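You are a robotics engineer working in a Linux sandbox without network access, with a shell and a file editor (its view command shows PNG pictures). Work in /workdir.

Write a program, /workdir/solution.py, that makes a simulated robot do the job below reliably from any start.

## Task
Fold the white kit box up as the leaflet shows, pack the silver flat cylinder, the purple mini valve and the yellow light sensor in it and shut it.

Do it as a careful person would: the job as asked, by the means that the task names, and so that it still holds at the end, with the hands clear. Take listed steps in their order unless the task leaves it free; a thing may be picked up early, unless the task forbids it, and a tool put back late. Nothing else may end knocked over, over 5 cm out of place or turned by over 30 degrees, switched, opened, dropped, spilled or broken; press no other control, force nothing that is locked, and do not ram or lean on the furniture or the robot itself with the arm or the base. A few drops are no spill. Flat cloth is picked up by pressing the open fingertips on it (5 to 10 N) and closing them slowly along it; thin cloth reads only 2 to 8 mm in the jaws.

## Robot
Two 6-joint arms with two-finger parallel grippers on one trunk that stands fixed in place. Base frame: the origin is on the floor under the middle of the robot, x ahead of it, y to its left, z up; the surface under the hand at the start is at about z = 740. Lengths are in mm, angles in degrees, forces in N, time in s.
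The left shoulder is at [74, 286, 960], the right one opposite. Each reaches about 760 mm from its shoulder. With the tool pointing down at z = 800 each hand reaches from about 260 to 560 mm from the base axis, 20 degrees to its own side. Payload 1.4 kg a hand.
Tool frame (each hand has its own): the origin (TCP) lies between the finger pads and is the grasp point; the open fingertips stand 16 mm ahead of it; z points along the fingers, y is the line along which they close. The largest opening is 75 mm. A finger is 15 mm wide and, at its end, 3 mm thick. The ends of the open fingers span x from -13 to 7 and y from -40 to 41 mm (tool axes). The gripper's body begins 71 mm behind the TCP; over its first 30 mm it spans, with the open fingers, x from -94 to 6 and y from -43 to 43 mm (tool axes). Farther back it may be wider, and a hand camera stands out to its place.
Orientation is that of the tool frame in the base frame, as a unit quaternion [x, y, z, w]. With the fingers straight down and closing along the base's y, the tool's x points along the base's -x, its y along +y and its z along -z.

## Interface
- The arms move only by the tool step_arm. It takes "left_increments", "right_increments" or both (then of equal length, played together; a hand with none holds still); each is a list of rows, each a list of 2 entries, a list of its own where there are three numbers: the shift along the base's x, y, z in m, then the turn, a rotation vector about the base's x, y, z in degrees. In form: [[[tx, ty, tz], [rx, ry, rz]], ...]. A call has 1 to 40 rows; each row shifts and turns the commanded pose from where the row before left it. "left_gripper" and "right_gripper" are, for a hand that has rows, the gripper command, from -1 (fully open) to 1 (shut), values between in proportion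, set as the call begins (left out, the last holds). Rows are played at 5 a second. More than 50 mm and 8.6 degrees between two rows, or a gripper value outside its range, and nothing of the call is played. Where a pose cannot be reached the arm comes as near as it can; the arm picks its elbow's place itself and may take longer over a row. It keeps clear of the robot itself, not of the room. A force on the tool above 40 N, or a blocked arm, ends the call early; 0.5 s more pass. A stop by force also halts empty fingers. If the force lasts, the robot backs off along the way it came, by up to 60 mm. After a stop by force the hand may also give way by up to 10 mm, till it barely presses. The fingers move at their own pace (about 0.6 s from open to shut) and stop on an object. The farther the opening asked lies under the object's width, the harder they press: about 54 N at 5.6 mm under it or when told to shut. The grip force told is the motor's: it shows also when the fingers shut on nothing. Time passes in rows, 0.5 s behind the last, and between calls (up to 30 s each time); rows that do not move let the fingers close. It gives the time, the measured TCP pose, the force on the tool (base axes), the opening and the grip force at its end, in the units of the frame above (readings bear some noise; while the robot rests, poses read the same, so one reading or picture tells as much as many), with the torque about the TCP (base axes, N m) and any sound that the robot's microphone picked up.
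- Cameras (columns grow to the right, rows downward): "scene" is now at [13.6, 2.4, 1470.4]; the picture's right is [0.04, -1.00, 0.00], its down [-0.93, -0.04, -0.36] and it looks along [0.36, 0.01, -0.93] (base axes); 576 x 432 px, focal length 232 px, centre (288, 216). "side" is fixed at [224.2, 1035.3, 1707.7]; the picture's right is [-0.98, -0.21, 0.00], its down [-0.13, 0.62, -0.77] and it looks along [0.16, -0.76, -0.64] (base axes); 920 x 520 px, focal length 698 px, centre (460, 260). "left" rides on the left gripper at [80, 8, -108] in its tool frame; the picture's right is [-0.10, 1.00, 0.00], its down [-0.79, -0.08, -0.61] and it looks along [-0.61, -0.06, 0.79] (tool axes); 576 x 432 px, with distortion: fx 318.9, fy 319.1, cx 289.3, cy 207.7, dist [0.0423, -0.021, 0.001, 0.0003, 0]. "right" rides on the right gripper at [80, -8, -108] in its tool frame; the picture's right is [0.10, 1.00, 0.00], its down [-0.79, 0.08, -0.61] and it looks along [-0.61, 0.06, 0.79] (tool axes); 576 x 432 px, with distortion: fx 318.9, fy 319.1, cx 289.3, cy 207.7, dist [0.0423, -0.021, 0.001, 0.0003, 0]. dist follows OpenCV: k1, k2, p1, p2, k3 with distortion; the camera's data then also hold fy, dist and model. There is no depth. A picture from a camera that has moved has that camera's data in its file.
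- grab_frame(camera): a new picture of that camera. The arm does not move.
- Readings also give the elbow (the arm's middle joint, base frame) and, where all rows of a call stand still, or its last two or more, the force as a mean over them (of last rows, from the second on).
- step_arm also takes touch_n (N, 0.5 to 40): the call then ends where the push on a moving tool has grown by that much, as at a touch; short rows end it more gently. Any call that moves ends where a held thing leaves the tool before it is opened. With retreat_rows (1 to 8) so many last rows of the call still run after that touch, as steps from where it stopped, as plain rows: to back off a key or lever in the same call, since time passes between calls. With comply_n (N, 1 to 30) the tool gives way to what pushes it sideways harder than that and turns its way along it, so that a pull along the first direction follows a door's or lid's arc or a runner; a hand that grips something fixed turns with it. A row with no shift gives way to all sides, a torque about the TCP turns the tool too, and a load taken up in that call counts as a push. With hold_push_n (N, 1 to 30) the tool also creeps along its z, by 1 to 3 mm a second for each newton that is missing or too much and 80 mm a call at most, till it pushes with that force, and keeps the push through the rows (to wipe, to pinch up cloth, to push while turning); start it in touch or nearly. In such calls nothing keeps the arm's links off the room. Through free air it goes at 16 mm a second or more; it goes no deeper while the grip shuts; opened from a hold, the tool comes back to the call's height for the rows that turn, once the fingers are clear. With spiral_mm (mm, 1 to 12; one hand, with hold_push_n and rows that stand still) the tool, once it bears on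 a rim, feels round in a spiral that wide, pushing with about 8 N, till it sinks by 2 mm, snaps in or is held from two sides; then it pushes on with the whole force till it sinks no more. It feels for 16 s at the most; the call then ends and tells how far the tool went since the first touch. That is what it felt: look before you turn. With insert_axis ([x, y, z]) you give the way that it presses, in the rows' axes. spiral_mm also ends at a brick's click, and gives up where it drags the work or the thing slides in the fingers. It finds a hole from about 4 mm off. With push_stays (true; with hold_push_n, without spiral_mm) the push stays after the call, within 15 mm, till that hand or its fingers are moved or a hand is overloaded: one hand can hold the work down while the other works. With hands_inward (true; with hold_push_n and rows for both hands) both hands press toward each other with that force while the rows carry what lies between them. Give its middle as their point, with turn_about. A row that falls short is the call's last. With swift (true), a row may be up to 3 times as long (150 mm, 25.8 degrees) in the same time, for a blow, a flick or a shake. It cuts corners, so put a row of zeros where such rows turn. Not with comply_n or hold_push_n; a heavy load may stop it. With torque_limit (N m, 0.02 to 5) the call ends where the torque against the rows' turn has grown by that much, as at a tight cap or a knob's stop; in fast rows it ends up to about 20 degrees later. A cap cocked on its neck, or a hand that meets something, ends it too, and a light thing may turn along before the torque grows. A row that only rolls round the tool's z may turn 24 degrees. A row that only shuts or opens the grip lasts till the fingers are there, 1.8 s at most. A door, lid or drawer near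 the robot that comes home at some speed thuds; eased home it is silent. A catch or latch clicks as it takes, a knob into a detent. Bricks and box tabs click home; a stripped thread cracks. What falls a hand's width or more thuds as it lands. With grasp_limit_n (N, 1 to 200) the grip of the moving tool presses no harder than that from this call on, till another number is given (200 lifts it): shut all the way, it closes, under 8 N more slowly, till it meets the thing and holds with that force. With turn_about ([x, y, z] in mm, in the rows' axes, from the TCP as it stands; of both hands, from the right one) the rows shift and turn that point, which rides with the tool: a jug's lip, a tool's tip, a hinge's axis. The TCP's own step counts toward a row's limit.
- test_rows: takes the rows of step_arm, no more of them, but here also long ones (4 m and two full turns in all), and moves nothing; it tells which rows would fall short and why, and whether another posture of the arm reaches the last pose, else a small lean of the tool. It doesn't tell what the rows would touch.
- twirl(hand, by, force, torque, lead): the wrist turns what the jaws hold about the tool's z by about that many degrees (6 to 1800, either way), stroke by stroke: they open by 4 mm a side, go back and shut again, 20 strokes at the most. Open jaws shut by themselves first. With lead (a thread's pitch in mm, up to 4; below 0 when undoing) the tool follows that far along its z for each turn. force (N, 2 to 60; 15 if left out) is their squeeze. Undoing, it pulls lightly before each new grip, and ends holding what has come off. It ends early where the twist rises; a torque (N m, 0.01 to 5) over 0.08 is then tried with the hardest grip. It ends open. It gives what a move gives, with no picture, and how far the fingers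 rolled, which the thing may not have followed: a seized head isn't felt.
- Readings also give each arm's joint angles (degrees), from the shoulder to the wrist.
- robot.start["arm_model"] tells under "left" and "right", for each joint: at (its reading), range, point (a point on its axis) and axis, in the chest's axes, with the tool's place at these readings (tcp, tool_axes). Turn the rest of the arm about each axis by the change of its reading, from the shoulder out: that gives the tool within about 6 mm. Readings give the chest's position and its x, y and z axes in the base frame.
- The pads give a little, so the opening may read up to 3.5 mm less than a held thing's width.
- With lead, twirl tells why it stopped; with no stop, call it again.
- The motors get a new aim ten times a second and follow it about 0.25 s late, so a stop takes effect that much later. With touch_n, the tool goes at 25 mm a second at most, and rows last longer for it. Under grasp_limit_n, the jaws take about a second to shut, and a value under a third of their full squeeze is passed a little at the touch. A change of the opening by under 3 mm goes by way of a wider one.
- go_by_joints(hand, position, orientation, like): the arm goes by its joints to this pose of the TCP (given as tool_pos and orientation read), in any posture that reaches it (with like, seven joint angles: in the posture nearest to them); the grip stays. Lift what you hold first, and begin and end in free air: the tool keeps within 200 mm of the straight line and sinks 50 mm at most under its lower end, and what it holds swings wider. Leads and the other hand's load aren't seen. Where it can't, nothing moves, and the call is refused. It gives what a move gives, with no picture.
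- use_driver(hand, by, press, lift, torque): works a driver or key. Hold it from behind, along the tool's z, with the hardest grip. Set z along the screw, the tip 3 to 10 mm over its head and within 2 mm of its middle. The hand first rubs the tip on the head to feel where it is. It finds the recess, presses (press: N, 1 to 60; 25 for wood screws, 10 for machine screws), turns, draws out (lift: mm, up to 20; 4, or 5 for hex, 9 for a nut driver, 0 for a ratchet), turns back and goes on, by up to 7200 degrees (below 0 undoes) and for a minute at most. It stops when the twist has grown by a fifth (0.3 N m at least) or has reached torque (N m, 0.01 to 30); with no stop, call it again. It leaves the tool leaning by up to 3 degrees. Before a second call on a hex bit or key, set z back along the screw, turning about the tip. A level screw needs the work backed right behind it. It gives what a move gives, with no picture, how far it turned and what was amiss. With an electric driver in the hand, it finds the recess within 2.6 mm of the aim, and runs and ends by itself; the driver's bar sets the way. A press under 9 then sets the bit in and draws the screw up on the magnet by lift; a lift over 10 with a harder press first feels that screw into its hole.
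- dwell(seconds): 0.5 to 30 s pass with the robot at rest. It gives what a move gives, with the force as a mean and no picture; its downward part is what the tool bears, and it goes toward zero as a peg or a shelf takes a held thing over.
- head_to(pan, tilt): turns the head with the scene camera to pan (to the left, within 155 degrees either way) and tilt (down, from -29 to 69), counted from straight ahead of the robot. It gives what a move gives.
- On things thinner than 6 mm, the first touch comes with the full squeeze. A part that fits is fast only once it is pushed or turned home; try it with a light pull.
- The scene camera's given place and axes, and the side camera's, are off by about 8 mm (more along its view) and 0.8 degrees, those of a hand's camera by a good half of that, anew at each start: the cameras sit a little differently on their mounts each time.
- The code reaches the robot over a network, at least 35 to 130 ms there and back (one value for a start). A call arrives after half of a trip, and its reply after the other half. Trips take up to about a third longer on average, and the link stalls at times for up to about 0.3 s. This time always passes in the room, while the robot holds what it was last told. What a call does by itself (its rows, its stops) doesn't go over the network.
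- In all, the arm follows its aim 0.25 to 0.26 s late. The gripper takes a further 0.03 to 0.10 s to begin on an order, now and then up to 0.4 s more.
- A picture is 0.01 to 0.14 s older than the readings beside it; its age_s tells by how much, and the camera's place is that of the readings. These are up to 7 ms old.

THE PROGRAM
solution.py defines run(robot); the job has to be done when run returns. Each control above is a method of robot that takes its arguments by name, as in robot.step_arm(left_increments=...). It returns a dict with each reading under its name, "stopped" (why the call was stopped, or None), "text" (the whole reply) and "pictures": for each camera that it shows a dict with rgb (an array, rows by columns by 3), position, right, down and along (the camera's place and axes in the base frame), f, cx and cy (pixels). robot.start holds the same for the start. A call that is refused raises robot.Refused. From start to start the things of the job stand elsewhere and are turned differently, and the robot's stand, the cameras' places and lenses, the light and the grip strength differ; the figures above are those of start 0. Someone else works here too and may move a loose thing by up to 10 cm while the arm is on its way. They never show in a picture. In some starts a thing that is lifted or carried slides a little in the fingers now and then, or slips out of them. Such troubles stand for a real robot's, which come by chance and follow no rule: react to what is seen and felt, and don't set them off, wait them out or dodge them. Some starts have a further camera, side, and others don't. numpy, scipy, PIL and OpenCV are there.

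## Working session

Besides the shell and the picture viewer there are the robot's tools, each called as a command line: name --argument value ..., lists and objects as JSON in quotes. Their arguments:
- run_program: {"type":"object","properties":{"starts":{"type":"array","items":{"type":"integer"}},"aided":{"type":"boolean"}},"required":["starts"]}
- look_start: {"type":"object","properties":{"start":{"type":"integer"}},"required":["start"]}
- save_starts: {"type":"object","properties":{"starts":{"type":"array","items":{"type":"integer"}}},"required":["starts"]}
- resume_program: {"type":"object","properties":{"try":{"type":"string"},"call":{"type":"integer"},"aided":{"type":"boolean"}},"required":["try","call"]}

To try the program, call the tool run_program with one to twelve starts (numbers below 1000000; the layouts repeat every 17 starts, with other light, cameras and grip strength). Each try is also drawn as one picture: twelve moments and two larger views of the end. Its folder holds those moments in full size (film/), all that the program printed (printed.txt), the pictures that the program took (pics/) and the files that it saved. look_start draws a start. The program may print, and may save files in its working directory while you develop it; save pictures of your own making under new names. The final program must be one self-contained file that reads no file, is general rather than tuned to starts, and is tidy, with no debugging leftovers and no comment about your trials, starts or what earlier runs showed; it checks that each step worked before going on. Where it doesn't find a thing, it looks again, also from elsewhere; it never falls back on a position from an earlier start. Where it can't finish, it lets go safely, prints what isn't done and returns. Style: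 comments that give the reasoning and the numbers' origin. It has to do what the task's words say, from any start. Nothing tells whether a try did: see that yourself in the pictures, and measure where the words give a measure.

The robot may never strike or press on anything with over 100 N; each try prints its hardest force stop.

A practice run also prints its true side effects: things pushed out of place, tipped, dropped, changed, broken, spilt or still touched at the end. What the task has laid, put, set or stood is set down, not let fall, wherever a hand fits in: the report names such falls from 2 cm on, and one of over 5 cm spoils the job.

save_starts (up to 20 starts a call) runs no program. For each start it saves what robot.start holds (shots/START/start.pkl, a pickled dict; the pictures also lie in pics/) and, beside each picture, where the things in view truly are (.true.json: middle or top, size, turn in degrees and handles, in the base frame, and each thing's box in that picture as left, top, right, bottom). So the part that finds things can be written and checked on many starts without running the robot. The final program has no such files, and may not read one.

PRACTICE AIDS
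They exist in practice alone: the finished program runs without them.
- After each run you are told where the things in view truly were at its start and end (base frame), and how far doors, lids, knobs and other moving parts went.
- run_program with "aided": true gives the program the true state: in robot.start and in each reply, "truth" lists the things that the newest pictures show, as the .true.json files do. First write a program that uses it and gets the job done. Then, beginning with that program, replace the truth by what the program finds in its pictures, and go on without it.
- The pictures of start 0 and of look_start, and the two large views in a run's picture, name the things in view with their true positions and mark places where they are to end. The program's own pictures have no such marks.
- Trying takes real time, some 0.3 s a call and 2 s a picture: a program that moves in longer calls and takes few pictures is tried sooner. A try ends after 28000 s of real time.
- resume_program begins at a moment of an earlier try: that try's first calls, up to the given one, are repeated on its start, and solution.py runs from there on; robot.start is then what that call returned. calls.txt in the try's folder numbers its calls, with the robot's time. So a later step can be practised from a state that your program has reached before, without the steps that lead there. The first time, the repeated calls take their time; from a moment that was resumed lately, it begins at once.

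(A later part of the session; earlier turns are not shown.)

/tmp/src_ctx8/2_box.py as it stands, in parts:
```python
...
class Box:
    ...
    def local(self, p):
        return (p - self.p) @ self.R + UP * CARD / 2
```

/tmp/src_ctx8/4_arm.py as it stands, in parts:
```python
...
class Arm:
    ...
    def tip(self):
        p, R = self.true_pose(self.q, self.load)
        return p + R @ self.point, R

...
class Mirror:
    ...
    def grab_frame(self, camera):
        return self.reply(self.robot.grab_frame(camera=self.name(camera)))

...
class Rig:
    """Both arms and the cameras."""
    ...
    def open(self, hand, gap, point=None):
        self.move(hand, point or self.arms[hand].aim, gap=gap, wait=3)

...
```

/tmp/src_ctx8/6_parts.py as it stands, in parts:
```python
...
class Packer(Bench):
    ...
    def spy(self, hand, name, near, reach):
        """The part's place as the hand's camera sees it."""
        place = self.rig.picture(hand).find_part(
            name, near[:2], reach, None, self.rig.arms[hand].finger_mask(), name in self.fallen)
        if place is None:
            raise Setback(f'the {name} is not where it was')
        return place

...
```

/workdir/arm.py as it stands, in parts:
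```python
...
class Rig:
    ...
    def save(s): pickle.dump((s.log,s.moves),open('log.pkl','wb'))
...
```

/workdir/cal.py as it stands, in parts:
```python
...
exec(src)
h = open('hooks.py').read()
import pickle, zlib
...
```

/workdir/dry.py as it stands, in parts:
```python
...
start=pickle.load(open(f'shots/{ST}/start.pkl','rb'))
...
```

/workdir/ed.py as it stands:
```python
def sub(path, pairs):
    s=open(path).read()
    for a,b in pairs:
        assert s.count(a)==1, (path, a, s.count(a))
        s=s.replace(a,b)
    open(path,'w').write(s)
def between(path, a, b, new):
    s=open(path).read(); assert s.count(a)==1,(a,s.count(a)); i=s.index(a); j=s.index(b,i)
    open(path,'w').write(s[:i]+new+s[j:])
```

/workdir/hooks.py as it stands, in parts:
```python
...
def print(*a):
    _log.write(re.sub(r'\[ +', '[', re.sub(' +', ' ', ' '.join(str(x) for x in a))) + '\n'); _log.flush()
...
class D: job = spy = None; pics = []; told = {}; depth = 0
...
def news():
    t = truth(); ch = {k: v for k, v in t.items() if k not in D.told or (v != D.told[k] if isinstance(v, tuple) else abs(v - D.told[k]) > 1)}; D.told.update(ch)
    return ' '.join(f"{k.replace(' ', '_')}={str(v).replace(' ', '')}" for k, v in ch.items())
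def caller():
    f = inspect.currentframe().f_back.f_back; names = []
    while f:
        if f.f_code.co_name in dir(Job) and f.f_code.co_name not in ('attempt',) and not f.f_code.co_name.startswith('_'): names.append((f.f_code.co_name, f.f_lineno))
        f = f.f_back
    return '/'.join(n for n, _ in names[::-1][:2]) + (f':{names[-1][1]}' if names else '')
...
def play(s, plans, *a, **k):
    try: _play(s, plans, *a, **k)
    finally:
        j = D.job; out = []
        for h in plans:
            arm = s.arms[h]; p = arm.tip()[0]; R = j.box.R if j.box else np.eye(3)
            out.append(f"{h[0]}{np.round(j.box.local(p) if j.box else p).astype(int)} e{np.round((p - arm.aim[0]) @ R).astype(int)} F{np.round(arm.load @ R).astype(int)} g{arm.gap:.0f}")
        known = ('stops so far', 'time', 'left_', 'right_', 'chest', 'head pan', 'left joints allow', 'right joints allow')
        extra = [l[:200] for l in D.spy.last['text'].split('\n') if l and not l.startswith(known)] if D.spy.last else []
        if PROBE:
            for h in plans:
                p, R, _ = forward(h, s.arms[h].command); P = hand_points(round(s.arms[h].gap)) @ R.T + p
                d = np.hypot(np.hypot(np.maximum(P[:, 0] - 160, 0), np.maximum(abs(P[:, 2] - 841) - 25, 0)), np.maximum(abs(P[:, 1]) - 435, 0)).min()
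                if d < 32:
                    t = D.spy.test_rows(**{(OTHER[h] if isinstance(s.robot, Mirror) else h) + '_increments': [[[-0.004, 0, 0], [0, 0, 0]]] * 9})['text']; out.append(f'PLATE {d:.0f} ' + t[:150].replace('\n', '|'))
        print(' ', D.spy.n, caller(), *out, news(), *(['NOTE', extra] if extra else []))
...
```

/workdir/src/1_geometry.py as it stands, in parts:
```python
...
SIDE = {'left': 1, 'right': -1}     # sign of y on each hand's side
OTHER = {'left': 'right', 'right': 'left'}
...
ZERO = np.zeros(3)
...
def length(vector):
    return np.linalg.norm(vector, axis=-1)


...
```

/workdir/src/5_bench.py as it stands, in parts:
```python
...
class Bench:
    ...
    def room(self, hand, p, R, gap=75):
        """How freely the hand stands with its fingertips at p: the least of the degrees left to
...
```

```bash
cd /workdir && awk -v a=25 -v b=25 '/^STEP/{on=($2>=a && $2<=b)} on' runs/070_start96/log.txt | cut -c1-170; cat runs/068_start77/printed.txt; ls runs/071_start99/film | head -20
```

```text
STEP 25 shut call 516
 517 shut/parts_show:2158 l[-57 51 203] e[2 -1 -2] F[0 -1 -2] g75 
 518 shut/parts_show:2158 l[-110 732 232] e[2 -3 2] F[0 0 -1] g75 
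 520 PART purple mini valve [408.4 -90.3 105. ] (406, -92, -75, 12)
 521 LOOK scene d [0. -0.2 -0.1] err [3.4 2.5 0.3] back=20(None) flap=50(None) lid=22(None) 377/616 
 522 shut/tuck_flap:2160 r[-5 -78 93] e[5 -4 3] F[0 1 -1] g0 
 523 shut/tuck_flap:2160 r[-11 -76 61] e[-1 -2 -1] F[0 1 -1] g0 
 524 shut/tuck_flap:2160 r[-7 -76 62] e[3 -2 0] F[0 2 -2] g0 
 525 shut/tuck_flap:2160 r[-14 -73 59] e[-4 1 -3] F[0 0 1] g0 
 526 shut/tuck_flap:2160 r[-12 -74 62] e[-2 0 0] F[1 1 0] g0 
 527 shut/tuck_flap:2160 r[-14 -72 53] e[-4 2 2] F[0 0 -11] g0 
 528 shut/tuck_flap:2160 l[8 327 167] e[-2 -1 -4] F[0 1 1] g0 sensor=(362,-99,-75,12) inner=98
 529 shut/tuck_flap:2160 l[10 219 77] e[0 -2 -2] F[1 0 0] g0 
 530 shut/tuck_flap:2160 l[10 219 77] e[0 -1 -2] F[0 1 0] g0 
 531 shut/tuck_flap:2160 l[9 219 78] e[-1 -1 -1] F[0 2 -1] g0 
 532 shut/tuck_flap:2160 l[13 49 126] e[3 -6 6] F[0 -2 -3] g0 lid=27 back=90
 533 shut/tuck_flap:2160 l[12 17 99] e[2 -4 0] F[0 -2 -3] g0 lid=55
 534 shut/tuck_flap:2160 r[-10 -130 121] e[0 4 0] F[0 -1 0] g0 
 535 shut/tuck_flap:2160 l[12 10 89] e[2 -4 -1] F[0 -1 -2] g0 lid=64
 536 shut/tuck_flap:2160 r[-1 -105 156] e[-1 0 -4] F[0 0 2] g60 
 537 shut/tuck_flap:2160 r[1 -100 129] e[1 1 4] F[-1 0 -5] g60 
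 538 shut/tuck_flap:2160 r[-1 -101 122] e[-1 0 -3] F[0 0 -2] g60 
 539 shut/tuck_flap:2160 r[-1 -101 122] e[-1 0 -3] F[0 0 -2] g60 
 540 shut/tuck_flap:2160 r[0 -102 123] e[0 -1 -2] F[0 0 -1] g60 
 541 shut/tuck_flap:2160 r[0 -101 102] e[0 -2 0] F[0 0 -3] g60 lid=66
 542 shut/tuck_flap:2160 l[-1 118 87] e[-1 -2 -3] F[0 1 1] g0 
 543 shut/tuck_flap:2160 l[1 120 48] e[1 0 -2] F[0 -1 -1] g50 
 544 shut/tuck_flap:2160 l[1 97 15] e[1 1 -1] F[0 -1 -1] g50 
 545 shut/tuck_flap:2160 l[1 95 17] e[1 -1 1] F[1 -1 -1] g50 
 546 shut/tuck_flap:2160 l[1 95 16] e[1 -1 0] F[0 -1 -1] g50 
 547 shut/tuck_flap:2160 l[2 88 10] e[2 0 -1] F[0 -2 -2] g50 
 548 shut/tuck_flap:2160 l[0 86 11] e[0 -2 0] F[0 -1 0] g50 
 549 shut/tuck_flap:2160 l[3 87 11] e[3 -1 0] F[0 -1 0] g50 
 550 shut/tuck_flap:2160 l[-1 87 11] e[-1 -1 0] F[-1 2 3] g50 
 551 shut/tuck_flap:2160 l[-3 86 9] e[-3 -2 1] F[1 -2 -17] g50 
 552 shut/tuck_flap:2160 r[0 -86 88] e[0 1 -1] F[0 0 -2] g60 valve=(405,-92,-75,12) lid=70
 553 shut/tuck_flap:2160 r[-1 -59 83] e[-1 4 -1] F[1 8 -2] g60 box=(410,-105,15,1) valve=(406,-92,-75,12) back=88 flap=115
 554 shut/tuck_flap:2160 r[-1 -62 62] e[-1 4 3] F[0 9 -5] g60 lid=78
 555 shut/tuck_flap:2160 r[0 -62 61] e[1 3 3] F[0 1 -5] g61 flap=113
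 556 shut/tuck_flap:2160 r[2 -4 66] e[2 -2 -1] F[0 -2 -3] g75 box=(410,-107,15,1) cylinder=(453,-101,-78,12) valve=(406,-93,-75,12) sensor=(362,-100,-75,12) back=90 flap=
 557 shut/tuck_flap:2160 r[2 -4 57] e[1 -2 -4] F[0 -1 -2] g75 flap=94 lid=86
 558 shut/tuck_flap:2160 r[1 -6 48] e[1 -4 -3] F[0 0 -7] g75 lid=92 flap=88
 559 shut/tuck_flap:2160 r[2 -6 118] e[2 -4 -2] F[0 1 -1] g75 
 560 shut/tuck_flap:2160 l[3 87 117] e[3 -1 -3] F[0 0 0] g50 box=(411,-108,15,1) cylinder=(454,-101,-78,12) sensor=(363,-101,-75,12)
 561 shut/parts_show:2161 l[3 91 240] e[3 -1 -4] F[-1 0 1] g50 
 562 shut/parts_show:2161 l[-114 733 233] e[0 -3 3] F[0 1 -1] g75 
 563 shut/parts_show:2161 r[-37 -48 180] e[1 -3 -3] F[0 1 0] g75 
 564 shut/parts_show:2161 r[-416 -374 230] e[2 1 0] F[0 0 0] g75 
 566 PART purple mini valve None (406, -93, -75, 12)
 566 PART yellow light sensor None (363, -101, -75, 12)
 567 shut/feel_lid:2163 r[-1 -45 90] e[-1 0 0] F[0 0 -1] g0 
 568 shut/feel_lid:2163 r[-1 -46 65] e[-1 -1 1] F[0 0 -2] g0 
 569 shut/feel_lid:2163 r[-1 -46 63] e[-1 -1 -1] F[0 1 0] g0 
 570 shut/feel_lid:2163 r[0 -45 65] e[0 0 1] F[0 0 1] g0 
 571 shut/feel_lid:2163 r[-4 -45 46] e[-4 0 -7] F[0 0 -7] g0 
 572 shut/feel_lid:2163 r[-4 -44 47] e[-4 1 2] F[0 0 -14] g0 side+=90
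 573 shut/feel_lid:2163 r[-77 -55 244] e[1 0 1] F[0 0 1] g0 valve=(407,-93,-75,12)
 574 shut/feel_lid:2163 r[-415 -376 232] e[2 0 2] F[0 0 -1] g75 
 576 PART purple mini valve None (407, -93, -75, 12)
 576 PART yellow light sensor None (363, -101, -75, 12)
DONE 25 shut
 577 let_go:2243 l[-114 731 232] e[1 -1 0] F[0 0 0] g75 
 578 let_go:2245 l[-113 730 265] e[1 -2 -2] F[0 0 2] g75 
 579 let_go:2243 r[-415 -375 232] e[1 0 0] F[0 0 0] g75 
 580 let_go:2245 r[-415 -375 232] e[1 0 0] F[0 0 0] g75 
END 580 {'box': (411, -108, 15, 1), 'cylinder': (454, -101, -78, 12), 'valve': (407, -93, -75, 12), 'sensor': (363, -101, -75, 12)}
Beginning the step anew: stopped in row 4 (left hand): the force on the tool passed its limit at 40 N (the readings are from after the stop); the commanded pose is now the measured one.
00_0s.png
01_74s.png
02_153s.png
03_230s.png
04_438s.png
05_704s.png
06_949s.png
07_1190s.png
08_1335s.png
09_1449s.png
10_1460s.png
11_1568s.png
```

```bash
cd /workdir && d() { awk -v a=$2 -v b=$3 '$1>=a && $1<=b {printf "%s:%.1f%s ", $1, $2-l, ($4=="step_arm"?"":"("$4")")} {l=$2}' runs/$1/calls.txt; echo; echo; }; d 070_start96 521 566; d 071_start99 529 640; tail -90 runs/068_start77/calls.txt | awk '{printf "%s:%.1f%s ", $1, $2-l, ($4=="step_arm"?"":"("$4")"); l=$2}'; echo; grep -n "go_by" runs/068_start77/calls.txt; head -3 runs/071_start99/calls.txt; ls runs/071_start99/pics | tail -14
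```

```text
521:0.2(grab_frame) 522:5.4 523:1.6 524:1.1 525:1.0 526:1.0 527:2.0 528:4.7 529:2.9 530:1.0 531:1.0 532:5.1 533:2.4 534:2.6 535:1.4 536:2.6 537:1.7 538:1.0 539:1.0 540:1.0 541:1.6 542:2.7 543:3.6 544:1.6 545:1.0 546:1.0 547:1.4 548:1.1 549:1.1 550:1.1 551:1.8 552:1.8 553:2.8 554:2.7 555:1.4 556:2.2 557:1.7 558:1.6 559:2.4 560:3.0 561:2.7 562:7.8 563:2.2 564:6.3 565:3.6(dwell) 566:0.1(grab_frame) 

529:0.2(grab_frame) 530:6.0 531:1.6 532:1.0 533:1.1 534:1.0 535:2.1 536:1.8 537:5.0 538:2.9 539:1.0 540:3.1 541:2.4 542:2.6 543:1.5 544:2.7 545:1.6 546:1.0 547:1.0 548:1.1 549:1.6 550:2.7 551:3.6 552:1.6 553:1.1 554:1.4 555:1.0 556:1.1 557:1.0 558:1.6 559:1.9 560:2.8 561:2.7 562:5.6 563:2.1 564:1.6 565:1.7 566:2.4 567:3.2 568:2.2 569:1.7 570:2.2 571:1.4 572:2.3 573:0.8(go_by_joints) 574:7.3 575:2.4 576:7.9 577:0.1(grab_frame) 578:4.2(dwell) 579:0.2(grab_frame) 580:0.1(grab_frame) 581:1.8 582:1.2 583:1.4 584:1.9 585:0.1(grab_frame) 586:4.2(dwell) 587:0.2(grab_frame) 588:0.2(grab_frame) 589:5.7 590:1.6 591:1.1 592:1.0 593:1.0 594:2.1 595:5.5 596:2.9 597:1.0 598:1.1 599:3.6 600:2.5 601:2.6 602:1.5 603:2.4 604:1.6 605:1.0 606:1.1 607:1.0 608:1.6 609:2.7 610:3.6 611:1.7 612:1.0 613:1.0 614:1.1 615:1.4 616:1.6 617:1.9 618:2.8 619:2.7 620:6.2 621:2.1 622:1.6 623:1.7 624:2.4 625:1.5 626:1.6 627:2.3 628:1.4 629:2.3 630:3.2 631:0.9(go_by_joints) 632:7.6 633:2.5 634:7.4 

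443:1114.5 444:1.0 445:1.0 446:2.3 447:1.0 448:2.9 449:1.4 450:2.2 451:6.3 452:1.4 453:1.1 454:1.0 455:2.0 456:1.5 457:2.0 458:1.4 459:1.7 460:0.1(grab_frame) 461:2.7 462:6.9 463:0.1(grab_frame) 464:6.5 465:0.1(grab_frame) 466:1.8 467:1.0 468:2.3 469:1.0 470:3.0 471:1.5 472:3.0 473:6.7 474:1.4 475:1.0 476:1.2 477:1.0 478:2.0 479:1.5 480:2.1 481:1.4 482:1.7 483:0.1(grab_frame) 484:2.9 485:7.7 486:3.6(dwell) 487:0.1(grab_frame) 488:5.8 489:1.7 490:1.0 491:1.1 492:2.0 493:4.5 494:2.8 495:1.1 496:5.0 497:2.5 498:2.6 499:1.5 500:2.6 501:1.7 502:1.6 503:2.7 504:3.6 505:1.6 506:1.1 507:1.0 508:1.4 509:1.1 510:1.0 511:1.2 512:1.7 513:2.2 514:1.5 515:2.4 516:2.7 517:0.8(go_by_joints) 518:6.9 519:1.4 520:0.9(go_by_joints) 521:6.0 522:0.1(grab_frame) 523:3.8(dwell) 524:0.1(grab_frame) 525:7.0 526:1.6 527:2.1 528:2.2 529:2.9 530:6.6 531:3.6(dwell) 532:0.2(grab_frame) 
331:331 824.0 s go_by_joints
333:333 829.9 s go_by_joints
517:517 1272.6 s go_by_joints
520:520 1281.8 s go_by_joints
1 7.8 s step_arm
2 12.0 s step_arm
3 13.3 s head_to
579_scene.json
579_scene.png
628_scene.json
628_scene.png
630_scene.json
630_scene.png
631_scene.json
631_scene.png
636_scene.json
636_scene.png
638_scene.json
638_scene.png
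639_scene.json
639_scene.png
```

```bash
cd /workdir && d() { awk -v a=$2 -v b=$3 '$1>=a && $1<=b {printf "%s:%.1f%s ", $1, $2-l, ($4=="step_arm"?"":"("$4")")} {l=$2}' runs/$1/calls.txt; echo; echo; }; d 071_start105 270 340; for r in 070_start98 070_start88 070_start97; do awk -v a=14 -v b=14 '/^STEP/{on=($2>=a && $2<=b)} on' runs/$r/log.txt | cut -c1-190; done; python3 -c "
from PIL import Image
im=[Image.open(f'runs/071_start105/pics/{n}_right.png') for n in (325,337)]
o=Image.new('RGB',(1152,432))
for i,x in enumerate(im): o.paste(x,(576*i,0))
o.save('v/a.png')"
```

```text
270:1.8 271:0.1(grab_frame) 272:2.0 273:3.0 274:2.2 275:3.8 276:2.0 277:1.0 278:1.0 279:0.9 280:2.6 281:1.6 282:0.1(grab_frame) 283:2.0 284:1.0 285:0.9 286:1.0 287:2.0 288:1.8 289:1.8 290:2.9 291:2.0 292:2.0 293:0.1(grab_frame) 294:1.5 295:0.1(grab_frame) 296:1.9 297:1.0 298:1.0 299:1.0 300:2.0 301:1.8 302:1.8 303:2.8 304:1.8 305:2.0 306:0.1(grab_frame) 307:1.5 308:0.1(grab_frame) 309:1.9 310:1.0 311:1.0 312:1.0 313:1.9 314:1.9 315:1.7 316:2.9 317:1.8 318:1.9 319:0.1(grab_frame) 320:1.6 321:0.0(grab_frame) 322:2.0 323:1.0 324:1.0 325:1.0 326:2.0 327:1.7 328:1.9 329:2.8 330:1.8 331:2.0 332:0.1(grab_frame) 333:1.5 334:2.2 335:3.0 336:7.0 337:4.4 

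STEP 14 loosen_front call 307
 308 loosen_front/pin_for_front:1764 l[-57 78 99] e[0 1 -1] F[0 0 1] g36 
 309 loosen_front/pin_for_front:1764 r[-35 -106 99] e[-3 1 -1] F[0 0 0] g0 box=(370,-71,0,2)
 310 loosen_front/pin_for_front:1764 r[-2 -192 128] e[-2 -2 -2] F[0 0 0] g0 
 311 loosen_front/pin_for_front:1764 l[-2 64 88] e[-2 2 -2] F[0 0 0] g0 
 312 loosen_front/pin_for_front:1764 l[-2 64 12] e[-2 2 -2] F[0 0 0] g0 
 313 loosen_front/pin_for_front:1764 l[2 61 16] e[2 -1 2] F[0 0 1] g0 
 314 loosen_front/pin_for_front:1764 l[-3 64 12] e[-3 2 -2] F[0 0 2] g0 
 315 loosen_front/pin_for_front:1764 l[-2 62 13] e[-2 0 -1] F[0 -1 -1] g0 
 316 loosen_front/pin_for_front:1764 l[-3 63 3] e[-3 1 0] F[0 0 -23] g0 box=(370,-71,0,1)
 317 loosen_front/travel:1774 r[-12 -198 87] e[-2 -3 -3] F[0 1 0] g20 
 318 LOOK right d [-0.5 -2.5 -0.4] err [-1. -1. -0.7] front=0(0) 257/276 
 319 loosen_front:1777 r[-13 -196 20] e[-3 -1 -2] F[1 0 1] g20 
 320 loosen_front:1778 r[-9 -196 21] e[1 -1 -1] F[1 0 2] g20 
 321 loosen_front:1778 r[-13 -194 20] e[-3 1 -2] F[1 -1 3] g20 
 322 loosen_front:1778 r[-11 -195 21] e[-1 0 -1] F[1 -1 3] g20 
 323 loosen_front:1779 r[-10 -195 2] e[0 -1 0] F[0 0 -3] g20 
 324 loosen_front:1780 r[-12 -180 4] e[-2 4 2] F[0 7 0] g20 
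 325 loosen_front:1782 r[-12 -178 18] e[-1 1 -1] F[0 9 0] g20 inner=4 top=4 front=4
 326 loosen_front:1783 r[-19 -136 74] e[-7 14 0] F[0 0 0] g20 inner=-1 top=-1
 327 loosen_front:1784 r[-13 -169 41] e[-1 3 1] F[0 0 0] g20 
 328 loosen_front:1785 r[-10 -196 90] e[0 -1 0] F[0 2 -1] g20 
 329 LOOK right d [-0.2 2.7 0.2] err [-1.2 1.8 -0.5] front=4(5) 245/266 
FAILED 14 loosen_front
STEP 14 loosen_front call 329
 330 loosen_front/travel:1774 r[-10 -196 90] e[0 -1 0] F[0 1 -1] g20 
 331 LOOK right d [-0.6 0. -0. ] err [-1.8 1.8 -0.5] front=4(5) 241/265 
 332 loosen_front:1777 r[-15 -194 20] e[-5 1 -2] F[0 0 0] g20 
 333 loosen_front:1778 r[-11 -194 21] e[-1 1 -1] F[0 0 0] g20 
 334 loosen_front:1779 r[-11 -195 2] e[-1 -1 0] F[0 1 -5] g20 
 335 loosen_front:1780 r[-12 -170 9] e[-2 14 7] F[0 3 0] g20 top=1 front=10
 336 loosen_front:1782 r[-18 -154 28] e[-7 23 8] F[-1 1 2] g20 inner=4 top=5 front=20
 337 loosen_front:1783 r[-19 -138 71] e[-7 10 -3] F[0 2 1] g20 box=(370,-70,0,10,'tilt',6) back=6 front=34
 338 loosen_front:1784 r[-15 -169 38] e[-3 2 -2] F[0 0 0] g20 box=(370,-71,0,1) back=0 front=22
 339 loosen_front:1785 r[-9 -196 90] e[1 -1 0] F[0 2 -1] g20 inner=1 top=1 front=13
 340 LOOK right d [1.5 0.4 0.1] err [-0.3 2.2 -0.5] front=14(13) 223/232 
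DONE 14 loosen_front
STEP 14 loosen_front call 269
 270 loosen_front/pin_for_front:1764 l[-58 79 96] e[0 2 -4] F[0 0 2] g36 
 271 loosen_front/pin_for_front:1764 r[-32 -105 100] e[-1 2 0] F[0 -1 1] g0 
 272 loosen_front/pin_for_front:1764 r[-3 -189 127] e[-3 1 -3] F[0 -1 3] g0 
 273 loosen_front/pin_for_front:1764 l[-1 64 86] e[-1 2 -4] F[0 0 0] g0 
 274 loosen_front/pin_for_front:1764 l[-3 65 11] e[-3 3 -3] F[0 0 1] g0 
 275 loosen_front/pin_for_front:1764 l[1 63 13] e[1 1 -1] F[0 -1 -1] g0 
 276 loosen_front/pin_for_front:1764 l[1 62 14] e[1 0 0] F[0 -1 -1] g0 
 277 loosen_front/pin_for_front:1764 l[-4 63 2] e[-4 1 -1] F[0 0 -23] g0 box=(378,-64,0,1)
 278 loosen_front/travel:1774 r[-13 -195 87] e[-3 0 -3] F[1 0 1] g20 
 279 LOOK right d [-0.6 -0.6 -0.1] err [1. -3.5 -0.4] front=-0(0) 212/276 
 280 loosen_front:1777 r[-12 -194 20] e[-2 1 -2] F[1 -1 2] g20 
 281 loosen_front:1778 r[-8 -194 22] e[2 1 0] F[1 -2 2] g20 
 282 loosen_front:1779 r[-8 -195 4] e[2 -1 2] F[0 -1 -3] g20 
 283 loosen_front:1780 r[-11 -183 4] e[-1 1 2] F[0 7 -1] g20 
 284 loosen_front:1782 r[-11 -181 18] e[0 0 -1] F[-1 8 0] g20 inner=3 top=4 front=4
 285 loosen_front:1783 r[-11 -156 69] e[-1 -3 -5] F[0 7 -2] g20 inner=12 top=13 front=29
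 286 loosen_front:1784 r[-11 -177 38] e[0 -2 -2] F[0 1 0] g20 inner=4 top=4 front=16
 287 loosen_front:1785 r[-9 -194 89] e[1 1 -1] F[0 0 0] g20 inner=1 top=1 front=10
 288 LOOK right d [0.7 2.6 0.3] err [1.8 -0.9 -0.1] front=10(10) 175/238 
DONE 14 loosen_front
STEP 14 loosen_front call 312
 313 loosen_front/pin_for_front:1764 l[-60 77 96] e[-1 1 -4] F[0 0 3] g36 
 314 loosen_front/pin_for_front:1764 r[-35 -107 99] e[-1 1 -1] F[0 0 0] g0 box=(368,-67,1,2)
 315 loosen_front/pin_for_front:1764 r[-1 -190 128] e[-1 0 -2] F[0 0 1] g0 
 316 loosen_front/pin_for_front:1764 l[-1 62 87] e[-1 0 -3] F[-1 1 3] g0 
 317 loosen_front/pin_for_front:1764 l[-2 61 11] e[-2 -1 -3] F[0 1 2] g0 
 318 loosen_front/pin_for_front:1764 l[-2 61 12] e[-2 -1 -2] F[-1 2 6] g0 
 319 loosen_front/pin_for_front:1764 l[-3 62 11] e[-3 0 -3] F[-1 4 8] g0 
 320 loosen_front/pin_for_front:1764 l[0 62 13] e[0 0 -1] F[-1 2 5] g0 
 321 loosen_front/pin_for_front:1764 l[-2 57 5] e[-2 -5 2] F[1 2 -22] g0 box=(368,-67,1,1)
 322 loosen_front/travel:1774 r[-12 -196 86] e[-2 -1 -4] F[0 0 1] g20 
 323 LOOK right d [-3.6 -2. -0.2] err [-1.9 -0.1 -0.2] front=1(0) 203/242 
 324 loosen_front:1777 r[-12 -196 19] e[-2 -1 -3] F[0 0 0] g20 
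 325 loosen_front:1778 r[-13 -195 19] e[-3 0 -3] F[1 -1 3] g20 
 326 loosen_front:1778 r[-9 -195 22] e[1 0 0] F[0 -1 2] g20 
 327 loosen_front:1779 r[-9 -195 2] e[1 -1 0] F[0 0 -4] g20 
 328 loosen_front:1780 r[-10 -181 3] e[0 3 1] F[0 7 -1] g20 box=(368,-66,1,1)
 329 loosen_front:1782 r[-10 -179 19] e[-1 1 0] F[0 8 1] g20 inner=4 top=5 front=5
 330 loosen_front:1783 r[-11 -150 72] e[-1 1 -3] F[0 5 -1] g20 box=(368,-66,0,1) inner=12 top=13 front=32
 331 loosen_front:1784 r[-10 -175 38] e[-1 -1 -2] F[0 2 -1] g20 inner=3 top=3 front=17
 332 loosen_front:1785 r[-9 -196 89] e[1 -1 -1] F[0 2 -2] g20 inner=1 top=1 front=12
 333 LOOK right d [1.2 3. 0.1] err [-0.8 1.9 0.9] front=12(12) 170/210 
DONE 14 loosen_front
```

View /workdir/v/a.png

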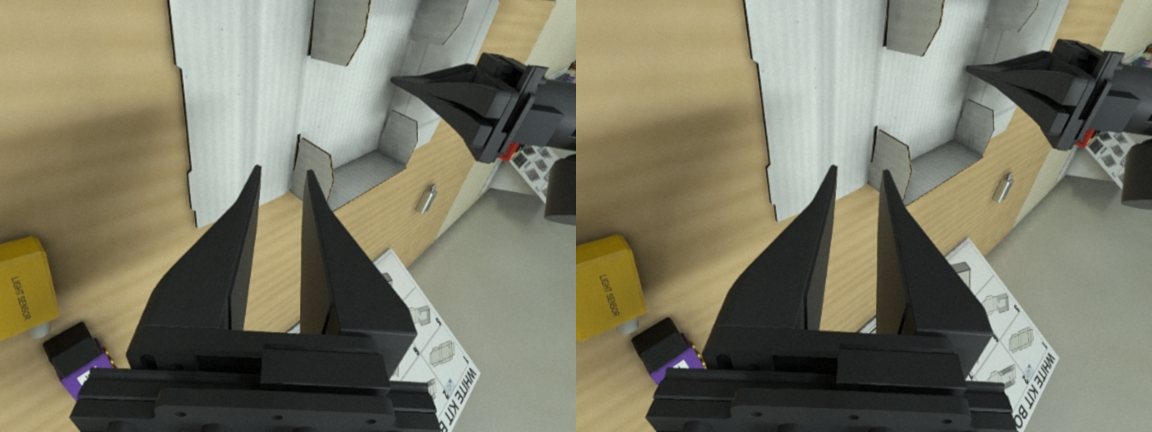

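```bash
cd /workdir && ls runs/071_start99/pics/000* runs/071_start105/pics/000* runs/068_start77/pics/000* | grep png; python3 - <<'E'
from ed import *
sub('hooks.py',[("""g{arm.gap:.0f}")
""","""g{arm.gap:.0f}")
        if D.spy.last: out.append('ft ' + ' '.join(f"{length(np.array(D.spy.last.get((OTHER[h] if isinstance(s.robot, Mirror) else h) + '_ft_force', ZERO))):.0f}" for h in ('left', 'right')))
        if 'tuck_flap' in caller(): out.append('other ' + ' '.join(str(np.round(j.box.local(s.arms[h].tip()[0])).astype(int)) + f' room {s.arms[h].room(*s.arms[h].aim):.0f}' for h in SIDE if h not in plans))
""")])
E
cat > x_snap.py <<'E'
_move = Rig.move
def move(s, hand, *way, **k):
    _move(s, hand, *way, **k)
    f = inspect.currentframe().f_back
    if f.f_code.co_name in ('tuck_flap', 'loosen_front'):
        real = lambda h: OTHER[h] if isinstance(s.robot, Mirror) else h
        cams = ['side'] if 'side' in D.spy.start['pictures'] else []
        cams += ['scene', real('left')] if f.f_code.co_name == 'tuck_flap' else [real('right')]
        for c in cams:
            D.spy.grab_frame(camera=c); t = news()
            if t: print('    snap', D.spy.n, c, t)
Rig.move = move
E
X=x_snap.py ./build dev && export OMP_NUM_THREADS=1 && cat dry.py | head -50
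```

```text
runs/068_start77/pics/000_left.png
runs/068_start77/pics/000_right.png
runs/068_start77/pics/000_scene.png
runs/068_start77/pics/000_side.png
runs/071_start105/pics/000_left.png
runs/071_start105/pics/000_right.png
runs/071_start105/pics/000_scene.png
runs/071_start105/pics/000_side.png
runs/071_start99/pics/000_left.png
runs/071_start99/pics/000_right.png
runs/071_start99/pics/000_scene.png
runs/071_start99/pics/000_side.png
"""dry run on a perfect robot: python3 dry.py START [x y yaw [x y yaw]] ; margins per step"""
import glob,sys,pickle,inspect,traceback,os
for _f in sorted(glob.glob('/workdir/src/[1-9]*.py')): exec(compile(open(_f).read(),_f,'exec'))
RV=rotation; exec(open('/workdir/meet.py').read()); CAP=np.load('/workdir/v/caps.npy')
np.set_printoptions(precision=1,suppress=True,linewidth=200)
ST=int(sys.argv[1]); ARG=list(map(float,sys.argv[2:])); V=os.environ.get('V')
start=pickle.load(open(f'shots/{ST}/start.pkl','rb'))
e=pickle.load(open(f'runs/054_start{ST if os.path.exists(f"runs/054_start{ST}") else 0}/log.pkl','rb'))[0][0]
T={t['name']:t for t in e['reply']['truth']}; k=T['white kit box']; tr=Box(*k['centre'][:2],k['yaw']); v=View(e['reply']['pictures']['scene'])
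f=v.fit(tr,(12,8,5,3),[8,8,10,.8,.8,.8]); Q=tr.R@f.box.R.T; v.p,v.R=tr.p+Q@(v.p-f.box.p),Q@v.R; TB=Table(v,tr)
WHERE={n:np.r_[T[n]['centre'][:2],T[n]['yaw']] for n in PARTS}
if abs(k['yaw'])>90:
    tr=Box(tr.p[0],-tr.p[1],wrap(180-k['yaw'])); TB.far=np.roll(TB.far[::-1],1); TB.inland=np.roll(TB.inland[:,::-1],1,1); WHERE={n:p*[1,-1,-1] for n,p in WHERE.items()}
if os.environ.get('FUZZ'):
    rng=np.random.default_rng(int(os.environ['FUZZ'])); base=tr.place; W0=dict(WHERE)
    def margins(b):
        P=np.vstack(b.outlines()); return (np.interp(P[:,1],TB.YS,TB.far)-P[:,0]).min(), P[:,0].min()-TB.edge
    m0=margins(tr)
    while True:
        tr=Box(*(base+rng.uniform(-1,1,3)*[35,70,20])); m=margins(tr)
        if m[0]>min(m0[0],15) and m[1]>min(m0[1],-40) and abs(tr.place[2])<50: break
    WHERE={}
    for n,p in W0.items():
        for _ in range(999):
            q=np.r_[p[:2]+rng.uniform(-90,90,2),rng.uniform(-180,180)]
            if TB.inside(*q[:2])[0]>40 and tr.distance(np.r_[q[:2],TABLE][None])>45 and all(length(q[:2]-o[:2])>85 for o in WHERE.values()) and length(q[:2]-shoulder('left' if q[1]>0 else 'right')[:2])<610: break
        WHERE[n]=q
    os.environ['E']=' '.join(map(str,rng.normal(0,3,3).clip(-6,6).round(1))); print('FUZZ',tr.place,os.environ['E'],{n[:3]:p.round() for n,p in WHERE.items()})
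LIM=dict(joint=3,arms=12,plate=28,leaf=26,table=4)
class Fake:
    Refused=KeyError
    def __init__(s): s.start=start; s.t=0; s.gap={h:75 for h in SIDE}; s.n=0
    def reply(s):
        r=dict(stopped=None,text='heard: click' if job.box and job.box.angle['inner']>80 else ''); s.n+=1
        for h,a in job.rig.arms.items():
            q=a.goal; p,R,_=forward(h,q); r.update({h+'_tool_pos':p,h+'_orientation':Rotation.from_matrix(R).as_quat(),h+'_joint angles':np.insert(q,2,0),h+'_finger_gap':s.gap[h]})
        return r
    def dwell(s,seconds): s.t+=seconds; return s.reply()
    def head_to(s,**k): return s.reply()
    def step_arm(s,**k):
        for h in SIDE:
            if h+'_gripper' in k: s.gap[h]=max((1-k[h+'_gripper'])*37.5,{45:25,12:9,25:9,40:2}.get(k.get('grasp_limit_n'),0))
        s.t+=len(k.get('left_increments') or k['right_increments'])*.2+.7; return s.reply()
F=Fake(); job=Job(F); E=[float(x) for x in os.environ.get('E','0 0 0').split()]
for _a in job.rig.arms.values(): _a.set_errors(np.r_[0,0,0,E,4*E[0],np.zeros(8)])
REC={h:[] for h in SIDE}; M={}; HIT={}
_lead=Arm.lead
def lead(s,q,force): c=_lead(s,q,force); REC[s.hand].append((q,force,c)); return c
Arm.lead=lead
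def where():
```

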